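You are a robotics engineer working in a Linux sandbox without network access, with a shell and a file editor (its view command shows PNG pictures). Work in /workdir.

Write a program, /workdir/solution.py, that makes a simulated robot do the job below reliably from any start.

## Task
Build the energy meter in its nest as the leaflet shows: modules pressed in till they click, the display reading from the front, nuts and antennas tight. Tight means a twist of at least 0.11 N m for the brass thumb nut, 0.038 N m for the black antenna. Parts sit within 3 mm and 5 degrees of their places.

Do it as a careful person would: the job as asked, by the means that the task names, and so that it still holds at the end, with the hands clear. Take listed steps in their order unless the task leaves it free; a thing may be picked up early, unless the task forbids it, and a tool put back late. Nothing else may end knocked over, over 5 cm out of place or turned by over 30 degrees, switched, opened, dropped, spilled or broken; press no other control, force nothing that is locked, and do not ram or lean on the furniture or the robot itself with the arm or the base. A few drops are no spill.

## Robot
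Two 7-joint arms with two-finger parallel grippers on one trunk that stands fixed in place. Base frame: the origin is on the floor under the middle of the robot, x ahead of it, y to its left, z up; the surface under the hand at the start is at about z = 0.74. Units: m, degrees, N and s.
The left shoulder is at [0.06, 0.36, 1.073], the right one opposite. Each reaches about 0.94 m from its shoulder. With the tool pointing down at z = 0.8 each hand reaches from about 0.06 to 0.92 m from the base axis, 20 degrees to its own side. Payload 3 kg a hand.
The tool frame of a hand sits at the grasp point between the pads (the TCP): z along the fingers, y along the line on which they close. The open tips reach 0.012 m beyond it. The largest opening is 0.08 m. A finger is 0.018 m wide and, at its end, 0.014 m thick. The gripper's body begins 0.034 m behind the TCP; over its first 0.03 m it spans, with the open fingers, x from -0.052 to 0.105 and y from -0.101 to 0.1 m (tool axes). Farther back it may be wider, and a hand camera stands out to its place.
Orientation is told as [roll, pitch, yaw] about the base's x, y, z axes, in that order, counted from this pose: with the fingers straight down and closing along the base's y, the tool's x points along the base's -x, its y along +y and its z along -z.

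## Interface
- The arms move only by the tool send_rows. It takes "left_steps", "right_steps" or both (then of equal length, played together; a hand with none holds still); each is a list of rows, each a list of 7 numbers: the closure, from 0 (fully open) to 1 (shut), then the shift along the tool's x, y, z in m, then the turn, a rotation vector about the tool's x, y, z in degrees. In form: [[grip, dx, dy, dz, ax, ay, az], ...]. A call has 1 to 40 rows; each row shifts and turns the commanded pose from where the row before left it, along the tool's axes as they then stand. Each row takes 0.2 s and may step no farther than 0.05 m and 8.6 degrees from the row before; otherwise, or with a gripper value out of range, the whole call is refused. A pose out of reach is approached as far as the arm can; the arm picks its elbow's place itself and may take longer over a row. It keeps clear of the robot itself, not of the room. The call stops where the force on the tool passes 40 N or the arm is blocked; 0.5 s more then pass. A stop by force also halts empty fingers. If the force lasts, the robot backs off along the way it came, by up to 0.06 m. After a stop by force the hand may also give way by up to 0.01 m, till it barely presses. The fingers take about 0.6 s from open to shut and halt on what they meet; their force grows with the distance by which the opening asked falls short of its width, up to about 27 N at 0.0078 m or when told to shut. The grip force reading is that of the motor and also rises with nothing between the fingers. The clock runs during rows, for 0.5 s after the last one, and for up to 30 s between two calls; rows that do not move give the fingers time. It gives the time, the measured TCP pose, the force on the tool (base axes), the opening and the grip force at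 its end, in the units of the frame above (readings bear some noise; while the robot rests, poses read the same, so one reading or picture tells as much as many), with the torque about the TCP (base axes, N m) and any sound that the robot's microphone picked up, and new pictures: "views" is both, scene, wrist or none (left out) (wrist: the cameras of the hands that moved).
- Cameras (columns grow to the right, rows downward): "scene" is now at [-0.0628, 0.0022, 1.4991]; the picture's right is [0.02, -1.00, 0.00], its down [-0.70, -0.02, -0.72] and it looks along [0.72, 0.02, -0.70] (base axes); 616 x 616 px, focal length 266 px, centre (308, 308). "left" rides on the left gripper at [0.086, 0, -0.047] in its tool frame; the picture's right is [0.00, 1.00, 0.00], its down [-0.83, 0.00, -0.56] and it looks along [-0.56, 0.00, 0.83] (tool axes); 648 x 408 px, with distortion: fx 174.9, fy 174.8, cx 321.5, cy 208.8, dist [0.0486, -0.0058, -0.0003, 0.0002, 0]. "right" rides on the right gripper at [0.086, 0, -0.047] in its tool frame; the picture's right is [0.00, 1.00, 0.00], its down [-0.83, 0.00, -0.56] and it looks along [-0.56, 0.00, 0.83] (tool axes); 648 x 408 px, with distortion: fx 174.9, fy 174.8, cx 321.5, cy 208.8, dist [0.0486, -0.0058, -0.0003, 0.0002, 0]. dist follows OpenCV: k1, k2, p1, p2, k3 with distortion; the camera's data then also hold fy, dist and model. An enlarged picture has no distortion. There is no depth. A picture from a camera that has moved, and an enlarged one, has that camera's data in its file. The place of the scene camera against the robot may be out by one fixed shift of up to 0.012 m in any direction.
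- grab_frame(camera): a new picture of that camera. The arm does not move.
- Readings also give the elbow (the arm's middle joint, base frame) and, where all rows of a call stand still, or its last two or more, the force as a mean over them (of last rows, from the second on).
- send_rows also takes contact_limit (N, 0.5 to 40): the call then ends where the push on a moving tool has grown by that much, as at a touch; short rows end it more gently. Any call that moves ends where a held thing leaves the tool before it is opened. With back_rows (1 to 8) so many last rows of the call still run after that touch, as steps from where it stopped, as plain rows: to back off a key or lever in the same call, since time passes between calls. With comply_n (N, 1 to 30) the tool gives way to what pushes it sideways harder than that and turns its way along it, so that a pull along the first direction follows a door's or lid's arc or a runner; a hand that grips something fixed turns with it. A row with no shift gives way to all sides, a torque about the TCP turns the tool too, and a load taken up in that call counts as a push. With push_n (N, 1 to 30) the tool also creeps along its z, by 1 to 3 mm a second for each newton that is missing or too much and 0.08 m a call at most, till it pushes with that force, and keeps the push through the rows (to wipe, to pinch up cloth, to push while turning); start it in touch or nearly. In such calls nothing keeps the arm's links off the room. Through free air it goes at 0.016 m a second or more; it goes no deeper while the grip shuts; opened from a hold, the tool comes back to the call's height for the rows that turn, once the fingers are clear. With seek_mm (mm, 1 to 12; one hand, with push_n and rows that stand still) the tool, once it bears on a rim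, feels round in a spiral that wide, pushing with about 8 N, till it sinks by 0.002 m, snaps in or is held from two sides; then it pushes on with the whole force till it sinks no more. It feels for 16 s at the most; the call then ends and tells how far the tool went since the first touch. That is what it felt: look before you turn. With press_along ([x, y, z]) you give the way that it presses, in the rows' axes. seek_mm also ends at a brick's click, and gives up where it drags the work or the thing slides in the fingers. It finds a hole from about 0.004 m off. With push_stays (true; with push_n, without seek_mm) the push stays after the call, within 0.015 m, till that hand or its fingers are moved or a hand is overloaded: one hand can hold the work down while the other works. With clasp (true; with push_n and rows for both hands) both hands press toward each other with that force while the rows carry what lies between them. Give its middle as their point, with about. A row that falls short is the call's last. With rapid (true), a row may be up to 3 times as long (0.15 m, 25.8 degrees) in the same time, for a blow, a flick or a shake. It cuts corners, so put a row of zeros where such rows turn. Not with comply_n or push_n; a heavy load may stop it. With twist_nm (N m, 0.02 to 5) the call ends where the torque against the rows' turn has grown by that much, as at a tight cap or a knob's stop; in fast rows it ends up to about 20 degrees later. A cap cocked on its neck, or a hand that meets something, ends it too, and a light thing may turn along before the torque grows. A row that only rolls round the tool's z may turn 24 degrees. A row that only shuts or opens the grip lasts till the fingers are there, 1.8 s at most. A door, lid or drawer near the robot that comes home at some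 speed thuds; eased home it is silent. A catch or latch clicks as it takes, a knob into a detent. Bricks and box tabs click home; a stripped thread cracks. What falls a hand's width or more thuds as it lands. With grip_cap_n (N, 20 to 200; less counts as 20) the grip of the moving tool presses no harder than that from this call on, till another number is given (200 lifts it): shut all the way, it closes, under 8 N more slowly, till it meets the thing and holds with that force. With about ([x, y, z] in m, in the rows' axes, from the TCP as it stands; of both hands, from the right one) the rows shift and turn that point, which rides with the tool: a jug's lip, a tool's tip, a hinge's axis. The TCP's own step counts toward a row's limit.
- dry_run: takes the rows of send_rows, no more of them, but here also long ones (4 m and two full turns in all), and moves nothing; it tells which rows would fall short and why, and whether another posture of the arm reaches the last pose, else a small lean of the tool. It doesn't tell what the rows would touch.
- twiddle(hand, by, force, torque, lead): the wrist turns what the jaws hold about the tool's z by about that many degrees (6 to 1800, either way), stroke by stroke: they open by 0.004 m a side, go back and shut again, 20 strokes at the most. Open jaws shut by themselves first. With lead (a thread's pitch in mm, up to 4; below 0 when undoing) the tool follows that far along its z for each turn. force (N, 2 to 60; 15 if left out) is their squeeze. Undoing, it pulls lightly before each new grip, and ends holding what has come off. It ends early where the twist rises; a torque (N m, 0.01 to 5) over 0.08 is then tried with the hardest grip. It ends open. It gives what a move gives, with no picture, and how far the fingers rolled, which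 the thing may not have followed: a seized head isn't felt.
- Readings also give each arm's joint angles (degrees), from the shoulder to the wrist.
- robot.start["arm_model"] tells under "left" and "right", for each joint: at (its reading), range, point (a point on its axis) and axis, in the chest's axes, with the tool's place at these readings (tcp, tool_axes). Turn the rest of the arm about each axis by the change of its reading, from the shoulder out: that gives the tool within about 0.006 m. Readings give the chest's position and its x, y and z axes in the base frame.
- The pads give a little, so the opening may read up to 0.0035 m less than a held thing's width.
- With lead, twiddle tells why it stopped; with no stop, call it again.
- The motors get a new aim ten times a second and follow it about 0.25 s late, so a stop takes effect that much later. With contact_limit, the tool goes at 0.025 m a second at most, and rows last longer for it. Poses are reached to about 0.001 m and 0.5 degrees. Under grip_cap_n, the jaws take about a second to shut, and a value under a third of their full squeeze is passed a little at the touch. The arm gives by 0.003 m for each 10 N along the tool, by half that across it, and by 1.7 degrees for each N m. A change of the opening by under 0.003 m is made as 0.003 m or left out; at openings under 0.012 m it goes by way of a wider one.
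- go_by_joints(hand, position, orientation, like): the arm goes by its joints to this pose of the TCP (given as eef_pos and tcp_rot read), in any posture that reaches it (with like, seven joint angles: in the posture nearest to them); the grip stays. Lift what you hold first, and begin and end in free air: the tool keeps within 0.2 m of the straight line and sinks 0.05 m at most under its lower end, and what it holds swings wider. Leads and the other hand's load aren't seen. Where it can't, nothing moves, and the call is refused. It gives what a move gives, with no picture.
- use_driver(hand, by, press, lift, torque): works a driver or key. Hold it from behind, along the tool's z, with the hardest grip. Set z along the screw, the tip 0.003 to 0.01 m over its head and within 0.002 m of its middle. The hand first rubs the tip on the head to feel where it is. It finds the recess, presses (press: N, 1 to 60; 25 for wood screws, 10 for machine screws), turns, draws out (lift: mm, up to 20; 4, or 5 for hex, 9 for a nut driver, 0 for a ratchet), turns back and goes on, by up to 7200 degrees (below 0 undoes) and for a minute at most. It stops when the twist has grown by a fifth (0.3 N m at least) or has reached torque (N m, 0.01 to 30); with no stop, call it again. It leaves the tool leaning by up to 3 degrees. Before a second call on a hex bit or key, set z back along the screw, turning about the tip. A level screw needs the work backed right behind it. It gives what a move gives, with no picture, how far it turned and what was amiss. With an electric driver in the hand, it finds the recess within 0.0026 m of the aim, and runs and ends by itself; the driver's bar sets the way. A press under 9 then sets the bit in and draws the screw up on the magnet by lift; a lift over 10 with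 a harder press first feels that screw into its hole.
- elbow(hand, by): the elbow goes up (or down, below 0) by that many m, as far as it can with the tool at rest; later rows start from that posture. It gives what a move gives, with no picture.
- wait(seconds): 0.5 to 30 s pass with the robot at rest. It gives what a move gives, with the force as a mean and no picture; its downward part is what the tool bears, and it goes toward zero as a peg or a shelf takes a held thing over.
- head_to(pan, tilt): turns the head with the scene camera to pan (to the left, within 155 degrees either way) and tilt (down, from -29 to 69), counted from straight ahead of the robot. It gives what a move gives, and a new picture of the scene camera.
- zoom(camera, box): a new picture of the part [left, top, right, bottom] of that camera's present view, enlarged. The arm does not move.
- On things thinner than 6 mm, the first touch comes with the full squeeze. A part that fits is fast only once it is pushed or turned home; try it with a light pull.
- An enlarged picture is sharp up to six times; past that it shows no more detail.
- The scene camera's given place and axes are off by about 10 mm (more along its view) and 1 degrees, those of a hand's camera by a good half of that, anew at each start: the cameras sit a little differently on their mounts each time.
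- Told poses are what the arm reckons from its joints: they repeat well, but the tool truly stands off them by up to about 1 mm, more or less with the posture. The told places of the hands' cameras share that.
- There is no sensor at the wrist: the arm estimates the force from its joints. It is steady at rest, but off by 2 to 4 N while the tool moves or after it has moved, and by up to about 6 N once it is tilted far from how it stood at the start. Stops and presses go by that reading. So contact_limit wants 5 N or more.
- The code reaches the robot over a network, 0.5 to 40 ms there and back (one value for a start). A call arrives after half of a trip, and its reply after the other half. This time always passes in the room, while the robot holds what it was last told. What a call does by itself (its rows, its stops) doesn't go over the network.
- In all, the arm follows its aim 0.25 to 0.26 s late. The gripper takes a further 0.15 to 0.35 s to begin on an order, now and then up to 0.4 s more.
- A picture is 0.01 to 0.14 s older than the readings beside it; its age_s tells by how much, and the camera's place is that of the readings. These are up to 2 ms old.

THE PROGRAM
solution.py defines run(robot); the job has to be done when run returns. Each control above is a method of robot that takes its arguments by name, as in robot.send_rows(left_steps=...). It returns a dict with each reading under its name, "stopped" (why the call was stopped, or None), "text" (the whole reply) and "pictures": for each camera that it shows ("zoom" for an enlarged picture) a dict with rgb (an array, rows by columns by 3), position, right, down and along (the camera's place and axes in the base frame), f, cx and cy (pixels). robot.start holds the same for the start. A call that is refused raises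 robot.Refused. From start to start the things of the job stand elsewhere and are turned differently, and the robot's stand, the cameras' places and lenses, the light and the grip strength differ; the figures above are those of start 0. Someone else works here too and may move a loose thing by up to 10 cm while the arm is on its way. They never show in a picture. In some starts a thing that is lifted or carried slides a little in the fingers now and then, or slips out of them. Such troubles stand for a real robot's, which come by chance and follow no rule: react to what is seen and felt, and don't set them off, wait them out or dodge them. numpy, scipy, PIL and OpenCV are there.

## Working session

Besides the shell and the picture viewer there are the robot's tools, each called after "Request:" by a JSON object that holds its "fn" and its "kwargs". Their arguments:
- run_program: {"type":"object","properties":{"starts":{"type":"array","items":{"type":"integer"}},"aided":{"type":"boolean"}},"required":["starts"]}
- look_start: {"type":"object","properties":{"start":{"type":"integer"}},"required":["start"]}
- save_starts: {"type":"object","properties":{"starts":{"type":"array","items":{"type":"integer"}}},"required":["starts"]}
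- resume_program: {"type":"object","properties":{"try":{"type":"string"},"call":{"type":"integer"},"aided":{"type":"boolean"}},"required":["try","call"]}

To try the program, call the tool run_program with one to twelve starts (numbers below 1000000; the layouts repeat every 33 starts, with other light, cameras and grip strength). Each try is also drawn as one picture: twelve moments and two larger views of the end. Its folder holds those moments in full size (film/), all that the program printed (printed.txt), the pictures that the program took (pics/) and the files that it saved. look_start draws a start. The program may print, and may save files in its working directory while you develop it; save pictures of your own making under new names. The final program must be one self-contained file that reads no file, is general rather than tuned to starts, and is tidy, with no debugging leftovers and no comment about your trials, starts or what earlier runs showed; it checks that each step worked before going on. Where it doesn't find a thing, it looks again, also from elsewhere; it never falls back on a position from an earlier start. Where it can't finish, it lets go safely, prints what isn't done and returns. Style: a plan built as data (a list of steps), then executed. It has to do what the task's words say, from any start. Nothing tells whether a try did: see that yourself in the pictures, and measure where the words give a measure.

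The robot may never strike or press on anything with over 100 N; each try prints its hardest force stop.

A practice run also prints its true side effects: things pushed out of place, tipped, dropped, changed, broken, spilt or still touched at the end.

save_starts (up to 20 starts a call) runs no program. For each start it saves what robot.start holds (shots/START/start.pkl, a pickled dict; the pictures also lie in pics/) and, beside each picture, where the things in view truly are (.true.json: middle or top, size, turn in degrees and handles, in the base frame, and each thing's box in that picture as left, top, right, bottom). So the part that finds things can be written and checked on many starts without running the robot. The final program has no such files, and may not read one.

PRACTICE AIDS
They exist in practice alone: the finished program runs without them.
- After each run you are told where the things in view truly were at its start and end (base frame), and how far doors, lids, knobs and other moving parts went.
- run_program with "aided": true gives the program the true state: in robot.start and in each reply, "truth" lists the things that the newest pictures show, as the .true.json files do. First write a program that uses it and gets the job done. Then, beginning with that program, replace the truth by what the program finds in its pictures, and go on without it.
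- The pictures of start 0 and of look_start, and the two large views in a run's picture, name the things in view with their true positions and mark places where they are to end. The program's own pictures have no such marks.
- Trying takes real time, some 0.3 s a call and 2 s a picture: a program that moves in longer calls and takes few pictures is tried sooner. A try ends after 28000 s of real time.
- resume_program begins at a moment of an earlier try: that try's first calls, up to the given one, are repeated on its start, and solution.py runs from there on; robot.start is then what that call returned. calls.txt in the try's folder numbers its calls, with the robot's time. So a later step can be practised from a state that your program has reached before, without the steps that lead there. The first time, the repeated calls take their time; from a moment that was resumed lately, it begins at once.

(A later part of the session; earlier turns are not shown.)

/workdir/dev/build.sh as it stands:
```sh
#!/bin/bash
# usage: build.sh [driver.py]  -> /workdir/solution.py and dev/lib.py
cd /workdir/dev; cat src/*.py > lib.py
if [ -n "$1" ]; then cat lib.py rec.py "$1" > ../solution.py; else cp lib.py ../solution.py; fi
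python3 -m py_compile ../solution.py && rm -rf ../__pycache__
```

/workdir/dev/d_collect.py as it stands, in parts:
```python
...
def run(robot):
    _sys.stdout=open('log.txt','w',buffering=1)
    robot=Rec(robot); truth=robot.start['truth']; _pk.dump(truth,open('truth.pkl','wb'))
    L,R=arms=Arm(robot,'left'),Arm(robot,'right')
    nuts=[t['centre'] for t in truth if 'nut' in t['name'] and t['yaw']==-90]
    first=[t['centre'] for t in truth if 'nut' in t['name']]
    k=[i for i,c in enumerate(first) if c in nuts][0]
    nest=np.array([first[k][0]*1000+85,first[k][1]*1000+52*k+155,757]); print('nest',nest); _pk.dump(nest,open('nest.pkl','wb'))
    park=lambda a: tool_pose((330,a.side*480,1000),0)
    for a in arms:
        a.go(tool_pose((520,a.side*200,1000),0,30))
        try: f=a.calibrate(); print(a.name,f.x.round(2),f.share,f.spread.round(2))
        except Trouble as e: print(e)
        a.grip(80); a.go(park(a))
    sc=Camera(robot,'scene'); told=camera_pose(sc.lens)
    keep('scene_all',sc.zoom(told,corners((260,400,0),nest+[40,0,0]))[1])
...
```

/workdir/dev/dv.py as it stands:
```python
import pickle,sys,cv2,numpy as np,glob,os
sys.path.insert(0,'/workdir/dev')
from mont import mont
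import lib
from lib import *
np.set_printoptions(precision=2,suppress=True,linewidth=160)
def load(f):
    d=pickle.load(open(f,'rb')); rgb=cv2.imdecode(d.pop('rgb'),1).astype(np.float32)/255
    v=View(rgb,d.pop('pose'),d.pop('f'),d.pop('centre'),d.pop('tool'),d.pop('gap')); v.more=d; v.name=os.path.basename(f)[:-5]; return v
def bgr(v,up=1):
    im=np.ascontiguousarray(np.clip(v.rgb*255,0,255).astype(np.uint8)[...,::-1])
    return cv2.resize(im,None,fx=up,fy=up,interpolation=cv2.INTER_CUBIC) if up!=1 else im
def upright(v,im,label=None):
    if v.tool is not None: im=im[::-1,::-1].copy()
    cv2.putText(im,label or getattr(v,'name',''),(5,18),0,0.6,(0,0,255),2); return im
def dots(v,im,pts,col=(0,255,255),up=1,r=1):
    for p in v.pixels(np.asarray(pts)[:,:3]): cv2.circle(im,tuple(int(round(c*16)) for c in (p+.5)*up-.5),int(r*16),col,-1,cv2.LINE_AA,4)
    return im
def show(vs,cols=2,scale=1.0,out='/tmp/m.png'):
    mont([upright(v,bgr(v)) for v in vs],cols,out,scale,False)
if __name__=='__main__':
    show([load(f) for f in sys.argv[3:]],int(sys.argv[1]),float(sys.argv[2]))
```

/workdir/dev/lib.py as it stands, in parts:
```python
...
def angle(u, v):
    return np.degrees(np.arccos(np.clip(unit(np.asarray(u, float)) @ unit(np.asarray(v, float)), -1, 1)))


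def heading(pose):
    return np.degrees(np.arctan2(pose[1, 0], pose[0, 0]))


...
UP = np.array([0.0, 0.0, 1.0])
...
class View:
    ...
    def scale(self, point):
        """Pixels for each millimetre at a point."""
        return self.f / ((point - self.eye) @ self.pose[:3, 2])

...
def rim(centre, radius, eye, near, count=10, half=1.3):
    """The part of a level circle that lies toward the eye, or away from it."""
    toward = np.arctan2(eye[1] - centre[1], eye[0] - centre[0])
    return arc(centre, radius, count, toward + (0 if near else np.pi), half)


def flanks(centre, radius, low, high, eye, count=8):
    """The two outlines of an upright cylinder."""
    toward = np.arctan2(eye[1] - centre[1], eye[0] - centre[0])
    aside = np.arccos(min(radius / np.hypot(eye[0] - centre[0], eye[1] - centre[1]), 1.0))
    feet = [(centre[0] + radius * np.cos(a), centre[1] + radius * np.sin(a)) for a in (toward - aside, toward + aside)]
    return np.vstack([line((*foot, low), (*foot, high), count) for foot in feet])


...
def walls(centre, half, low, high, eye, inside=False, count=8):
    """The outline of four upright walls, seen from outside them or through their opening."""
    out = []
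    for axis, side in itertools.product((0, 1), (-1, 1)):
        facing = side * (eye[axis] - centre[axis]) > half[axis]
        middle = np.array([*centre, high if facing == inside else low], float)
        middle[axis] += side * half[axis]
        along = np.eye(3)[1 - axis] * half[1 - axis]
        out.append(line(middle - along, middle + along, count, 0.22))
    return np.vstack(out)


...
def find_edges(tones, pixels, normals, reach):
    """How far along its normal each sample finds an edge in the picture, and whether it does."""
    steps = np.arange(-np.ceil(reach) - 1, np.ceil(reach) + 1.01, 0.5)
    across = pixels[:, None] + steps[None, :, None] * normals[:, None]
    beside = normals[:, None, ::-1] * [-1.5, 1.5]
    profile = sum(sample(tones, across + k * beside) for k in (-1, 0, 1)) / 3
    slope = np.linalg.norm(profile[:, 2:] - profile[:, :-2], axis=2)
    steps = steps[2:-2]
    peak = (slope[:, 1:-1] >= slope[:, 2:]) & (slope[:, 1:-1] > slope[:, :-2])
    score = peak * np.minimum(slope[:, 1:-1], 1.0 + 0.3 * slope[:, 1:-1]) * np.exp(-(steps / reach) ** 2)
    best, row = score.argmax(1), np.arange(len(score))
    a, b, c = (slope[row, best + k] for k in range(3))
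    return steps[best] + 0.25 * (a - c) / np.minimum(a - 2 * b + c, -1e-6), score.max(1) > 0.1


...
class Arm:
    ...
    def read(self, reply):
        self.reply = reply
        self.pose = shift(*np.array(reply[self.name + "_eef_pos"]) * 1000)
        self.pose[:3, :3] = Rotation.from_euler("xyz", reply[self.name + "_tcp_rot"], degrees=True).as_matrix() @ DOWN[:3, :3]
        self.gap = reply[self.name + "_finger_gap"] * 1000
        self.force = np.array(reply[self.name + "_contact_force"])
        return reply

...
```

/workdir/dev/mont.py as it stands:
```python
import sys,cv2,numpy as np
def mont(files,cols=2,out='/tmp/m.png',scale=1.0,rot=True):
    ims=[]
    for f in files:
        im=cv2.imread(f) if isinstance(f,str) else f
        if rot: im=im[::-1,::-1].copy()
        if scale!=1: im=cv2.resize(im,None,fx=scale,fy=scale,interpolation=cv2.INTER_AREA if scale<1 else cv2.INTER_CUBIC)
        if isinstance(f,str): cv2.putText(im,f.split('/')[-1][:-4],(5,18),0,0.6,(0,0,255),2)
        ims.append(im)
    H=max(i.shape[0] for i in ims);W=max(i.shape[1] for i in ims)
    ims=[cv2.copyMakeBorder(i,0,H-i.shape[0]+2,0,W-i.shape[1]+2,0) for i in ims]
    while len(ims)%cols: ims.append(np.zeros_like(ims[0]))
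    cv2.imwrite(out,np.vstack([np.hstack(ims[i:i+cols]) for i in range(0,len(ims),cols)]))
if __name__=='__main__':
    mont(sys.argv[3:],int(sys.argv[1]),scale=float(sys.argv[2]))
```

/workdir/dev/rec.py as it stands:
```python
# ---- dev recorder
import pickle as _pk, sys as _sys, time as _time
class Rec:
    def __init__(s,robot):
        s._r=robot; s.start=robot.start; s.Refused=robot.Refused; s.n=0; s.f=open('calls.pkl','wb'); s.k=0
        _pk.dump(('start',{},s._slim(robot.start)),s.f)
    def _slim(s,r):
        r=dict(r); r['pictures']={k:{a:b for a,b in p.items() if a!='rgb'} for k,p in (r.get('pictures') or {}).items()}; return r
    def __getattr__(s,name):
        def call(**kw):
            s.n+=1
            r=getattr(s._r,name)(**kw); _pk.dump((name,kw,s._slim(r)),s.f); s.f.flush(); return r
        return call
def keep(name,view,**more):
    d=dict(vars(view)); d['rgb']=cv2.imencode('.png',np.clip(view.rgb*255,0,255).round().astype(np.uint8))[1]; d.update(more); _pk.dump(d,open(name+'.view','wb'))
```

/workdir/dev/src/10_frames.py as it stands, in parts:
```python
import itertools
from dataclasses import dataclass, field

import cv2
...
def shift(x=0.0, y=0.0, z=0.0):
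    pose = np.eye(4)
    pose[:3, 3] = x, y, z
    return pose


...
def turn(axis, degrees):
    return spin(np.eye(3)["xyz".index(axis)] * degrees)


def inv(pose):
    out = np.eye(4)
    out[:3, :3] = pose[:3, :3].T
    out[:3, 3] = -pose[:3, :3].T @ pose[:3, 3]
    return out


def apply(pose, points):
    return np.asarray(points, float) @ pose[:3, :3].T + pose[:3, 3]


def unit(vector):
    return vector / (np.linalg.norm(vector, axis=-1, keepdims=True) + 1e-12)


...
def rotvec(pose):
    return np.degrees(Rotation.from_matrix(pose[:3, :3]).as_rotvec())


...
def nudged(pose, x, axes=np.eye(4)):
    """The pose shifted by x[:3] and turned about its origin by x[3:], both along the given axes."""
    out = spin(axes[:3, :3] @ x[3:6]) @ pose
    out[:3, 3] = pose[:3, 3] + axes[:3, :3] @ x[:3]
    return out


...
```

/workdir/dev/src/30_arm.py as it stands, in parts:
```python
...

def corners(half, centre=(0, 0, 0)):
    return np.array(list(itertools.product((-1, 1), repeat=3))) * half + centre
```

```bash
cd /workdir/dev; cat > src/15_solids.py <<'EOF'
# ---------------------------------------------------------------- solids
# A box is a 4 x 4 matrix that maps the cube from -1 to 1 onto it; a solid is an array of boxes.

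FAR = 30.0


def box(x, y, z):
    """A box from its three ranges; a single number stands for as much to either side."""
    low, high = np.array([r if np.ndim(r) else (-r, r) for r in (x, y, z)], float).T
    return shift(*(low + high) / 2) @ np.diag([*(high - low) / 2, 1])


def corners(solid):
    cube = np.array(list(itertools.product((-1, 1), (-1, 1), (-1, 1), (1,))))
    return (np.reshape(solid, (-1, 4, 4)) @ cube.T).transpose(0, 2, 1).reshape(-1, 4)[:, :3]


def clearance(solids, obstacles):
    """For each of the solids, how far it stays from the obstacles at least; zero or less where they meet."""
    reach, extent = np.abs(solids[..., :3, :3]).sum(-1), np.abs(obstacles[:, :3, :3]).sum(-1)
    loose = (np.abs(solids[:, :, None, :3, 3] - obstacles[:, :3, 3]) - reach[:, :, None] - extent).max(-1)
    i, j, k = np.nonzero(loose < FAR)
    a, b = solids[i, j, :3], obstacles[k, :3]
    u, v = unit(a[..., :3].transpose(0, 2, 1)), unit(b[..., :3].transpose(0, 2, 1))
    axes = np.concatenate([u, v, unit(np.cross(u[:, :, None], v[:, None]).reshape(-1, 9, 3))], 1)
    gaps = np.abs(axes @ (a - b)[..., 3:])[..., 0] - np.abs(axes @ a[..., :3]).sum(-1) - np.abs(axes @ b[..., :3]).sum(-1)
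    out = np.full(len(solids), FAR)
    np.minimum.at(out, i, gaps.max(1, initial=-FAR))
    return out


def hidden(points, eye, solid):
    """Which of the points the solid hides from the eye."""
    into = np.linalg.inv(solid)[:, :3]
    start = (into @ np.r_[eye, 1])[:, :, None]
    way = into[..., :3] @ (points - eye).T + 1e-9
    a, b = (-1 - start) / way, (1 - start) / way
    enter, leave = np.minimum(a, b).max(1), np.maximum(a, b).min(1)
    return ((enter < leave) & (enter < 0.99) & (leave > 0)).any(0)


EOF
cat > src/20_pictures.py <<'EOF'
# ---------------------------------------------------------------- edges of shapes
# Edges are arrays of samples; each row holds a point and the edge's direction there.

def line(a, b, count=10, margin=0.1):
    a, b = np.asarray(a, float), np.asarray(b, float)
    out = np.empty((count, 6))
    out[:, :3] = a + (b - a) * (margin + (1 - 2 * margin) * np.arange(count)[:, None] / (count - 1))
    out[:, 3:] = unit(b - a)
    return out


def arc(centre, radius, count=16, middle=0.0, half=np.pi):
    a = middle + half * ((np.arange(count) + 0.5) * 2 / count - 1)
    cos, sin, zero = np.cos(a), np.sin(a), 0 * a
    return np.array([radius * cos, radius * sin, zero, -sin, cos, zero]).T + [*centre, 0, 0, 0]


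def rim(centre, radius, eye, near, count=10, half=1.3):
    """The part of a level circle that lies toward the eye, or away from it."""
    toward = np.arctan2(eye[1] - centre[1], eye[0] - centre[0])
    return arc(centre, radius, count, toward + (0 if near else np.pi), half)


def flanks(centre, radius, low, high, eye, count=8):
    """The two outlines of an upright cylinder."""
    toward = np.arctan2(eye[1] - centre[1], eye[0] - centre[0])
    distance = np.hypot(eye[0] - centre[0], eye[1] - centre[1])
    if distance < 2 * radius:
        return np.empty((0, 6))
    feet = [(centre[0] + radius * np.cos(a), centre[1] + radius * np.sin(a))
            for a in toward + np.arccos(radius / distance) * np.array([-1, 1])]
    return np.vstack([line((*foot, low), (*foot, high), count) for foot in feet])


def oblong(centre, half_x, half_y, count=10, margin=0.12):
    ends = np.asarray(centre, float) + np.array([[-1, -1, 0], [1, -1, 0], [1, 1, 0], [-1, 1, 0]]) * [half_x, half_y, 0]
    return np.vstack([line(ends[i - 1], ends[i], count, margin) for i in range(4)])


def walls(centre, half, low, high, eye, inside=False, count=8):
    """The outline of four upright walls, seen from outside them or through their opening."""
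    out = []
    for axis, side in itertools.product((0, 1), (-1, 1)):
        facing = side * (eye[axis] - centre[axis]) > half[axis]
        middle = np.array([*centre, high if facing == inside else low], float)
        middle[axis] += side * half[axis]
        along = np.eye(3)[1 - axis] * half[1 - axis]
        out.append(line(middle - along, middle + along, count, 0.22))
    return np.vstack(out)


def block(centre, half, eye, rounding=0.5, count=8):
    """The outline of a block with rounded edges, and more sparsely the edges within that outline."""
    out, eye, half = [np.empty((0, 6))], eye - centre, np.asarray(half, float)
    for k, s, t in itertools.product(range(3), (-1, 1), (-1, 1)):
        i, j = (k + 1) % 3, (k + 2) % 3
        u, v = s * eye[i] - half[i], t * eye[j] - half[j]
        if max(u, v) > 0:
            inner = min(u, v) > 0
            outward = unit(np.array([1.0, 1.0]) if inner else np.abs([v, u]))
            ends = np.zeros((2, 3))
            ends[:, [i, j]] = (half[[i, j]] - rounding * (1 - outward)) * [s, t]
            ends[:, k] = -half[k], half[k]
            out.append(line(*(ends + centre), count // 2 if inner else count, 0.16))
    return np.vstack(out)


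def tube(radius, bore, half, eye, rounding=0.3):
    """The edges of an upright tube about the origin."""
    out = [flanks((0, 0), radius, -half, half, eye)]
    for side in (-1, 1):
        end = (0, 0, side * (half - rounding / 2))
        if side * eye[2] > half + 0.2 * np.hypot(*eye[:2]):
            out += [arc(end, radius - rounding / 2, 20), arc((0, 0, side * half), bore, 14)]
        elif np.hypot(*eye[:2]) > 2 * radius:
            out.append(rim(end, radius - rounding / 2, eye, near=True))
    return np.vstack(out)


def placed(pose, edges):
    return np.hstack([apply(pose, edges[:, :3]), edges[:, 3:] @ pose[:3, :3].T])


# ---------------------------------------------------------------- pictures

@dataclass
class View:
    """A picture with its camera's pose, the solid that may hide things in it, and the tool's pose for a hand's camera."""
    rgb: np.ndarray
    pose: np.ndarray
    f: float
    centre: np.ndarray
    screen: np.ndarray = field(default_factory=lambda: np.empty((0, 4, 4)))
    tool: np.ndarray = None

    @property
    def eye(self):
        return self.pose[:3, 3]

    @cached_property
    def tones(self):
        return cv2.GaussianBlur(np.sqrt(self.rgb * 255), (0, 0), 0.8)

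    def pixels(self, points):
        q = (np.asarray(points, float) - self.eye) @ self.pose[:3, :3]
        return self.centre + self.f * q[..., :2] / np.maximum(q[..., 2:], 1.0)

    def rays(self, pixels):
        flat = (np.asarray(pixels, float) - self.centre) / self.f
        return np.concatenate([flat, np.ones_like(flat[..., :1])], -1) @ self.pose[:3, :3].T

    def at_height(self, pixels, z):
        rays = self.rays(pixels)
        return self.eye + rays * ((z - self.eye[2]) / np.minimum(rays[..., 2], -1e-3))[..., None]

    def shows(self, points):
        pixels = self.pixels(points)
        inside = np.all((pixels >= 3) & (pixels < np.array(self.rgb.shape[1::-1]) - 4), axis=-1)
        return inside & ~hidden(points, self.eye, self.screen)

    def scale(self, point):
        """Pixels for each millimetre at a point."""
        return self.f / max((point - self.eye) @ self.pose[:3, 2], 20.0)

    def aimed_at(self, point, half, grain):
        """The picture as a camera in the same place would take it of the point: half mm round it, grain mm to a pixel."""
        along = unit(point - self.eye)
        right = unit(np.cross(self.pose[:3, 1], along))
        pose = self.pose.copy()
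        pose[:3, :3] = np.array([right, np.cross(along, right), along]).T
        size = int(half / grain)
        out = View(None, pose, np.linalg.norm(point - self.eye) / grain, np.full(2, float(size)), self.screen, self.tool)
        grid = np.stack(np.meshgrid(*2 * [np.arange(2 * size + 1)]), -1)
        shrink = self.scale(point) * grain
        rgb = cv2.GaussianBlur(self.rgb, (0, 0), 0.4 * shrink) if shrink > 2 else self.rgb
        out.rgb = sample(rgb, self.pixels(self.eye + 100 * out.rays(grid)))
        return out


def sample(image, pixels):
    grid = np.asarray(pixels, np.float32)
    count = grid.size // 2
    rows = np.resize(grid, (count // 256 + 1, 256, 2))
    values = cv2.remap(image, rows, None, cv2.INTER_LINEAR, borderMode=cv2.BORDER_REPLICATE)
    return values.reshape(rows.size // 2, -1)[:count].reshape(grid.shape[:-1] + image.shape[2:])


def edge_normals(view, edges):
    pixels = view.pixels(edges[:, :3])
    along = unit(view.pixels(edges[:, :3] + 0.01 * edges[:, 3:]) - pixels)
    return pixels, along[:, ::-1] * [1, -1]


def edge_maps(view, bins=8):
    """For each direction, how clearly an edge runs across it at each pixel or right beside it, from 0 to 1."""
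    dx, dy = (cv2.Sobel(view.tones, -1, *order, scale=1 / 8) for order in ((1, 0), (0, 1)))
    xx, xy, yy = (dx * dx).sum(2), (dx * dy).sum(2), (dy * dy).sum(2)
    energy = xx + yy + 1e-6
    strength = energy / (energy + 0.02 + 4 * np.median(energy))
    return np.array([cv2.GaussianBlur(strength * ((np.cos(a) ** 2 * xx + np.sin(2 * a) * xy + np.sin(a) ** 2 * yy) / energy) ** 4,
                                      (0, 0), 0.5) for a in np.arange(bins) * np.pi / bins], np.float32)


def find_edges(tones, pixels, normals, reach):
    """How far along its normal each sample finds an edge in the picture, and whether it does."""
    steps = np.arange(-np.ceil(reach) - 1, np.ceil(reach) + 1.01, 0.5)
    across = pixels[:, None] + steps[None, :, None] * normals[:, None]
    beside = normals[:, None, ::-1] * [-1.5, 1.5]
    profile = sum(sample(tones, across + k * beside) for k in (-1, 0, 1)) / 3
    slope = np.linalg.norm(profile[:, 2:] - profile[:, :-2], axis=2)
    steps = steps[2:-2]
    peak = (slope[:, 1:-1] >= slope[:, 2:]) & (slope[:, 1:-1] > slope[:, :-2])
    score = peak * np.minimum(slope[:, 1:-1], 1.0 + 0.3 * slope[:, 1:-1]) * np.exp(-(steps / reach) ** 2)
    best, row = score.argmax(1), np.arange(len(score))
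    a, b, c = (slope[row, best + k] for k in range(3))
    return steps[best] + 0.25 * (a - c) / np.minimum(a - 2 * b + c, -1e-6), score.max(1) > 0.1


@dataclass
class Fit:
    """A pose, and the share of its edges that the pictures bear out."""
    pose: np.ndarray
    share: float


def fit_pose(views, edges_in, prior, spread, reaches, axes=np.eye(4), start=None):
    """Fit a thing's pose so that its edges lie on the edges in the pictures.

    edges_in(view, pose) gives the edges in the thing's own frame. spread says how far the pose may be from
    the prior, in mm and degrees along the axes; reaches says how far, in mm, each round looks for the edges.
    """
    spread, pose, frame = np.asarray(spread, float), prior if start is None else start, axes[:3, :3]
    for reach in reaches:
        rows, looked = [], 0
        for view in views:
            edges = placed(pose, edges_in(view, pose))
            edges = edges[view.shows(edges[:, :3])]
            points, (pixels, normals) = edges[:, :3], edge_normals(view, edges)
            window = float(np.clip(reach * view.scale(pose[:3, 3]), 1.5, 30))
            offsets, found = find_edges(view.tones, pixels, normals, window)
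            push = np.stack([((view.pixels(points + 1e-3 * e) - pixels) * normals).sum(1) / 1e-3 for e in np.eye(3)], 1)
            twist = np.radians(np.cross(points - pose[:3, 3], push))
            rows.append(np.c_[push @ frame, twist @ frame, offsets, np.full(len(points), window)][found])
            looked += len(points)
        slope, miss, window = np.split(np.vstack(rows), [6, 7], axis=1)
        miss, window, step = miss[:, 0], window[:, 0], np.zeros(6)
        off = np.r_[(pose[:3, 3] - prior[:3, 3]) @ frame, rotvec(pose @ inv(prior)) @ frame]
        for narrowing in np.geomspace(0.6, 0.25, 6):
            width = narrowing * window
            weight = 1 / (1 + ((miss - slope @ step) / width) ** 2) ** 2 / np.maximum(1.0, width) ** 2 / 4
            normal = slope.T @ (slope * weight[:, None]) + np.diag(spread ** -2)
            step = np.linalg.solve(normal, slope.T @ (weight * miss) - off / spread ** 2)
        pose = nudged(pose, step, axes)
    return Fit(pose, np.sum(np.abs(miss - slope @ step) < 0.6 * window) / max(looked, 16))


EOF
cat > src/40_parts.py <<'EOF'
# ---------------------------------------------------------------- the parts
# A board's frame lies in the middle of its top face with x toward the terminal or the antenna sockets.
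# A small part's frame lies in its middle with z up; on the meter, its x runs along the boards.

@dataclass
class Kind:
    """What a part looks like, how it may lie, and where the fingers may take it.

    colours pairs a colour with points at which it shows. rests are the turns in which the part lies on a level
    surface, alike those that leave it as it is. A grip is a frame with y along the closing line, and a width.
    """
    name: str
    solid: np.ndarray
    edges: object
    colours: list
    rests: list
    alike: list
    grips: list
    round: bool = False
    flat: bool = False

    @cached_property
    def hull(self):
        return corners(self.solid)

    @cached_property
    def radius(self):
        return np.linalg.norm(self.hull, axis=1).max()


def colour(hue=(0, 360), saturation=(0, 1), value=(0, 9)):
    """The test for a colour in a picture that is balanced so that the bare table is a grey of about 0.6."""
    return lambda hsv: np.all((hsv >= [hue[0], saturation[0], value[0]]) & (hsv <= [hue[1], saturation[1], value[1]]), axis=-1)


GREEN = colour((95, 150), (0.45, 1), (0.08, 9))
PURPLE = colour((245, 300), (0.4, 1), (0.08, 9))
ORANGE = colour((15, 45), (0.5, 1), (0.25, 9))
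BLUE = colour((198, 232), (0.66, 1), (0.12, 9))
BRASS = colour((32, 75), (0.35, 1), (0.1, 9))
BROWN = colour((10, 48), (0.3, 1), (0.06, 0.5))
BLACK = colour(value=(0, 0.17))
WHITE = colour(saturation=(0, 0.25), value=(0.3, 9))

LEVEL = [np.eye(4)]
HALF_TURNS = [turn("z", a) for a in (0, 180)]
SPINS = [turn("z", a) for a in range(0, 360, 15)]
ON_SIDE = [turn("y", 90), turn("y", -90), turn("x", 90), turn("x", -90)]
STUDS = [(-80, 21), (-80, -21), (50, 21), (50, -21)]
POSTS = [(78, 18), (78, -18)]


def spots(x, y, z):
    return np.array(list(itertools.product(*(np.atleast_1d(v) for v in (x, y, z)))), float)


def board_edges(sockets, eye):
    out = [oblong((0, 0, 0), 90, 28, 16, 0.06)]
    out += [arc((*stud, 0), radius, 14) for stud in STUDS for radius in (5.3, 3.0)]
    for x, half_x, half_y in sockets:
        out += [walls((x, 0), (half_x + 2.2, half_y + 2.2), 0, 3.6, eye, count=5),
                walls((x, 0), (half_x + 0.5, half_y + 0.5), 0, 3.6, eye, inside=True, count=5)]
    return np.vstack(out)


def power_edges(eye):
    return np.vstack([board_edges([(-54, 11, 17), (-22, 7, 10), (2, 7, 10), (26, 7, 10)], eye),
                      block((73, 0, 7.5), (9, 20, 7.5), eye)])


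def logic_edges(eye):
    return np.vstack([board_edges([(-48, 20, 13), (22, 15, 11)], eye), rim((-10, 0, 10.7), 6.3, eye, near=False),
                      *(flanks(post, 3.1, 4, 9, eye, 4) for post in POSTS)])


def cover_edges(eye):
    return np.vstack([oblong((0, 0, 0), 73, 28, 16, 0.06), oblong((-33, 0, 0), 18, 11), oblong((21.25, 10.65, 0), 30, 6.05),
                      *(arc((x, y, 0), 3.1, 14) for x, y, _ in spots((-65, 65), (-21, 21), 0))])


def antenna_edges(eye):
    return np.vstack([flanks((0, 0), 5.9, -29, -15, eye, 5), flanks((0, 0), 5.3, -11, 33, eye, 12),
                      rim((0, 0, -38), 5.7, eye, near=True), rim((0, 0, -30.2), 5.9, eye, near=True),
                      rim((0, 0, 36), 4.6, eye, near=False, half=1.0)])


def nest_edges(eye):
    out = [oblong((0, 0, 0), 96, 33, 16)]
    for stud in STUDS:
        out += [flanks(stud, 2.5, 10, 43, eye), rim((*stud, 4.4), 5.3, eye, near=True, count=6), arc((*stud, 57), 1.4, 6)]
    return np.vstack(out)


def module(name, half, colours, face=None, rounding=0.5, alike=LEVEL):
    """A block that is pressed into a socket; face gives the half sizes of an oblong on its top."""
    def edges(eye):
        marks = [oblong((0, 0, half[2]), *face, 6)] if face and eye[2] > half[2] else []
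        return np.vstack([block(np.zeros(3), half, eye, rounding), *marks])
    grips = [(np.eye(4), 2 * half[1]), (turn("z", 90), 2 * half[0]), (turn("x", 90), 2 * half[2])]
    return Kind(name, np.array([box(*half)]), edges, colours, [*LEVEL, *ON_SIDE, turn("y", 180)], alike, grips)


def turned(name, radius, half, edges, colours, alike=SPINS):
    return Kind(name, np.array([box(radius, radius, half)]), edges, colours, [*LEVEL, turn("y", 90), turn("y", 180)],
                alike, [(np.eye(4), 2 * radius)], round=True)


def board(name, solid, edges, colours, grips):
    return Kind(name, np.array(solid), edges, colours, LEVEL, LEVEL, grips, flat=True)


BARE = spots((-70, -35, 0, 35, 60), (-24, 24), 0)
POWER = board("power board", [box(90, 28, (-1.6, 0)), box((-67.2, 35.2), 12.2, (0, 3.8)), box((-67.2, -40.8), 19.2, (0, 3.8)),
                              box((64, 82), 20, (0, 15))],
              power_edges, [(GREEN, BARE), (ORANGE, spots((67, 79), (-15, 0, 15), 15))],
              [(shift(x, 0, 0), 56) for x in (-15, 5, -35)] + [(shift(73, 0, 15), 40)])
LOGIC = board("logic board", [box(90, 28, (-1.6, 0)), box((-70.2, 39.2), 15.2, (0, 3.8)), box((-16.3, -3.7), 6.3, (0, 10.7)),
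                              box((73.5, 82.5), 22.5, (0, 9.5))],
              logic_edges, [(PURPLE, BARE), (BRASS, spots(78, (-18, 18), (3, 6))), (BLACK, spots((-12, -8), (-3, 3), 8))],
              [(shift(x, 0, 0), 56) for x in (-15, 5, -35)])
COVER = board("cover", [box(73, 28, (-18, 0))], cover_edges,
              [(WHITE, spots((-58, -12, 25, 58), (-22, 22), 0)), (colour((200, 240), (0.35, 1)), spots((-7, 49.5), (6, 10, 15), 0))],
              [(shift(x, 0, 0), 56) for x in (0, 20, -20)])
SUPPLY = module("supply module", (11, 17, 8), [(BLACK, spots((-7, 0, 7), (-12, 12), (-4, 6)))])
TRANSFORMER = module("transformer", (7, 10, 9.5), [(BLUE, spots((-5, 5), (-7, 0, 7), (-7, 0, 7)))], rounding=0.9, alike=HALF_TURNS)
DISPLAY = module("display", (20, 13, 6.5), [(WHITE, spots((-18, 0, 18), (-11, 11), (-4, 6)))], face=(17.6, 10.6))
RADIO = module("radio module", (15, 11, 6.2), [(BROWN, spots((-14, 14), (-10, 0, 10), (0, 6))), (WHITE, spots((-10, 10), (-6, 6), 6.5))],
               face=(12.8, 8.8))
SPACER = turned("spacer", 6, 12, lambda eye: tube(6, 2.9, 12, eye), [(WHITE, spots((-3, 3), (-3, 3), (-9, -4, 1)))],
                [*SPINS, *(pose @ turn("y", 180) for pose in SPINS)])
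NUT = turned("thumb nut", 9, 6.5, lambda eye: tube(8.9, 2.7, 6.5, eye, 0.6), [(BRASS, spots((-5, 5), (-5, 5), (-4, 0, 5)))])
ANTENNA = turned("antenna", 5.9, 38, antenna_edges, [(BLACK, spots((-2, 2), (-2, 2), (-20, -5, 10, 25))), (BRASS, spots((-3, 3), (-3, 3), -37))])
NEST = board("nest", [box(104, 41, (-9, 0)), *(shift(*stud, 0) @ box(2.5, 2.5, (0, 57)) for stud in STUDS)], nest_edges,
             [(WHITE, spots((-60, -20, 20), (-15, 15), 0))], [])


EOF
python3 - <<'EOF'
import re
s=open('/workdir/dev/src/10_frames.py').read()
s=s.replace("from dataclasses import dataclass, field\n","from dataclasses import dataclass, field, replace\nfrom functools import cached_property\n")
open('/workdir/dev/src/10_frames.py','w').write(s)
EOF
```

```text
(no output)
```

```bash
cd /workdir/dev; cat > src/45_bench.py <<'EOF'
# ---------------------------------------------------------------- the bench
# The bench's frame lies on the table under the middle of the nest, with x toward the leaflet and y to the left.

TABLE_HEIGHT = 740.0
MAT = box((-123, 135), 349, (0, 8))
MAT_COLOUR = np.array([0.22, 0.39, 0.56])
NEST_ON_BENCH = shift(0, 0, 17) @ turn("z", -90)
FIXTURES = np.array([
    box(600, 900, (-50, 0)), MAT,
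    *(shift(x, y, 8) @ box(2, 2, (0, 8)) for x, y, _ in spots((-30, -85), (-155, -207, -259, -311), 0)),  # pegs
    *(shift(x, y, 8) @ box(20, 4, (0, 9)) for x, y, _ in spots((5, 90), (190, 270), 0)),  # rails for the boards
    shift(176, 0, 0) @ turn("y", 27) @ box((0, 100), 190, (-60, 305)),  # leaflet on its stand
    box((-147, 350), (-700, -389), (0, 81)), box((-110, 330), (-700, -420), (0, 145)),  # bin, and what is heaped in it
    box((-150, 300), (395, 700), (0, 70)),  # tray
])
FREE_TABLE = np.array([box((-390, 175), (-388, 394), 99), box((-390, -148), 600, 99), box((170, 330), (-388, -190), 99)])


def within(solid, point):
    return bool((np.abs(np.linalg.inv(solid) @ np.r_[point, 1])[..., :3].max(-1) <= 1).any())


def bench_edges(eye):
    nest = placed(NEST_ON_BENCH, nest_edges(apply(inv(NEST_ON_BENCH), eye)))
    return np.vstack([oblong((6, 0, 8), 129, 349, 40, 0.04), nest])


def floor_at(bench, point):
    """The point of the table or the mat that lies under a point."""
    x, y, _ = apply(inv(bench), point)
    return apply(bench, (x, y, 8 if within(MAT, (x, y, 4)) else 0))


EOF
cat > src/50_finding.py <<'EOF'
# ---------------------------------------------------------------- finding things in pictures

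def seen_edges(edges):
    """The edges of a shape as fit_pose asks for them."""
    return lambda view, pose: edges(apply(inv(pose), view.eye))


def resting(kind, attitude, floor):
    """The pose of a part that is turned so and touches the floor under its origin."""
    pose = attitude.copy()
    pose[:3, 3] = floor - UP * (kind.hull @ attitude[2, :3]).min()
    return pose


def attitudes(kind, step):
    """The ways in which a part can lie and that look different."""
    return [turn("z", yaw) @ rest for rest in kind.rests
            for yaw in np.arange(0, 1 if kind.round and rest[2, 2] > 0.9 else 360 if kind.round or kind.flat else 180, step)]


def grain_for(kind):
    return max(0.6, kind.radius / 36)


def matches(kind, view, poses, reach):
    """Slide a part's outline and colours over the picture, from poses at one place; the best score and pose for each."""
    grain, centre = grain_for(kind), np.mean([pose[:3, 3] for pose in poses], axis=0)
    patch = view.aimed_at(centre, reach + 1.4 * kind.radius + 4, grain)
    hsv, n = cv2.cvtColor(patch.rgb, cv2.COLOR_RGB2HSV), int(reach / grain)
    layers = np.concatenate([edge_maps(patch), [test(hsv) for test, _ in kind.colours]], dtype=np.float32)
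    windows = np.lib.stride_tricks.sliding_window_view(layers, (2 * n + 1, 2 * n + 1), (1, 2))

    def gather(layer, pixels):
        column, row = np.clip(np.rint(pixels).astype(int) - n, 0, windows.shape[1] - 1).T
        return windows[layer, row, column].mean(0)

    out = []
    for pose in poses:
        pixels, normals = edge_normals(patch, placed(pose, kind.edges(apply(inv(pose), patch.eye))))
        score = gather(np.rint(np.arctan2(normals[:, 1], normals[:, 0]) * 8 / np.pi).astype(int) % 8, pixels)
        tint = [gather(8 + i, patch.pixels(apply(pose, points))) for i, (_, points) in enumerate(kind.colours)]
        score = score * (0.15 + 0.85 * tint[0]) * (0.5 + 0.5 * np.mean(tint, axis=0))
        row, column = np.unravel_index(score.argmax(), score.shape)
        found = pose.copy()
        found[:3, 3] = patch.at_height(patch.pixels(pose[:3, 3]) + [column - n, row - n], pose[2, 3])
        out.append((float(score.max()), found))
    return sorted(out, key=lambda match: -match[0])


EOF
sed -i 's/^def corners(half, centre=(0, 0, 0)):/def corners_old(half, centre=(0, 0, 0)):/' src/30_arm.py
./build.sh; python3 - <<'EOF'
s=open('/workdir/dev/dv.py').read()
s=s.replace("v=View(rgb,d.pop('pose'),d.pop('f'),d.pop('centre'),d.pop('tool'),d.pop('gap'))","v=View(rgb,d.pop('pose'),d.pop('f'),d.pop('centre'),d.pop('screen',np.empty((0,4,4))),d.pop('tool'))")
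s=s.replace("if __name__","""def drawn(v,kind,pose,im=None,col=(0,255,255),up=1):
    if im is None: im=bgr(v,up)
    e=placed(pose,(kind.edges if hasattr(kind,'edges') else kind)(apply(inv(pose),v.eye))); return dots(v,im,e[v.shows(e[:,:3])],col,up)
def desc(T):
    return f'{T[:3,3].round(1)} yaw {heading(T):.1f} tilt {angle(T[:3,2],UP):.1f}'
if __name__""")
open('/workdir/dev/dv.py','w').write(s)
EOF
cat > /tmp/a.py <<'EOF'
from dv import *
ims=[]
for st in (0,8):
    R=f'../runs/008_start{st}/'; N=pickle.load(open(R+'nest.pkl','rb')); B=shift(N[0],N[1],740)
    vs=[load(R+f'scene{i}.view') for i in range(5)]+[load(R+'scene_all.view')]
    for v in vs: print(v.f,v.centre,v.pose[:3,2],v.eye)
    f=fit_pose(vs[-1:],seen_edges(bench_edges),B,[30,30,15,1,1,1],(25,15,8,4))
    f=fit_pose(vs[:5],seen_edges(bench_edges),B,[30,30,15,1,1,1],(4,3,2,1,1),start=f.pose); print(desc(f.pose),f.share)
    for v in vs: v.pose=B@inv(f.pose)@v.pose
    X,Y=np.meshgrid(np.arange(330,-200,-.5),np.arange(450,-420,-.5),indexing='ij'); P=np.stack([X+N[0],Y+N[1],X*0+748],-1)
    o=np.zeros(X.shape+(3,),np.float32)
    for v in vs[::-1]:
        m=v.shows(P.reshape(-1,3)).reshape(X.shape); o[m]=sample(v.rgb,v.pixels(P))[m]
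    c=np.median(o[450:880,300:1500].reshape(-1,3),0); g=np.median(o[1000:1050,1300:1500].reshape(-1,3),0); print('mat',c,'grey',g,c/g*.6)
    im=(o[...,::-1]*255).astype(np.uint8).copy()
    for x in range(300,-200,-50): cv2.line(im,(0,(330-x)*2),(1800,(330-x)*2),(0,0,255),1); cv2.putText(im,str(x),(2,(330-x)*2),0,.5,(0,0,255))
    for y in range(450,-420,-50): cv2.line(im,((450-y)*2,0),((450-y)*2,1100),(0,0,255),1); cv2.putText(im,str(y),((450-y)*2,12),0,.5,(0,0,255))
    ims.append(im)
cv2.imwrite('/tmp/m.png',ims[1])
EOF
./p /tmp/a.py
```

```text
1579.7 [-223.6   86.1] [ 0.72  0.02 -0.7 ] [ -62.6    2.3 1499.1]
1729.6 [-180.5  390.7] [ 0.72  0.02 -0.7 ] [ -62.6    2.3 1499.1]
1720.5 [261.3  75.4] [ 0.72  0.02 -0.7 ] [ -62.6    2.2 1499.1]
1729.6 [260.1 396.5] [ 0.72  0.02 -0.7 ] [ -62.8    2.2 1499.1]
1729.6 [722.1 193.8] [ 0.72  0.02 -0.7 ] [ -62.9    2.2 1499.1]
667.6 [287.7 279.4] [ 0.72  0.02 -0.7 ] [ -62.9    2.3 1499.1]
[638.1  -8.  754.4] yaw 0.2 tilt 0.4 0.7873376623376623
mat [0.33 0.5  0.65] grey [0.73 0.72 0.67] [0.27 0.42 0.58]
1494.2 [ 25.5 -14.8] [ 0.77 -0.08 -0.64] [ -58.4  -10.4 1507.5]
1492.6 [113.2 263. ] [ 0.77 -0.08 -0.64] [ -58.6  -10.4 1507.5]
1492.6 [484.2 -50.5] [ 0.77 -0.08 -0.64] [ -58.5  -10.6 1507.5]
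1492.6 [486.8 238.9] [ 0.77 -0.08 -0.64] [ -58.3  -10.6 1507.5]
1492.6 [906.6  21.3] [ 0.77 -0.08 -0.64] [ -58.3  -10.6 1507.5]
647.3 [394. 209.] [ 0.77 -0.08 -0.64] [ -58.2  -10.5 1507.5]
[640.8  41.5 754. ] yaw 0.7 tilt 0.3 0.7291399229781772
mat [0.29 0.47 0.63] grey [0.64 0.68 0.66] [0.27 0.41 0.58]
```

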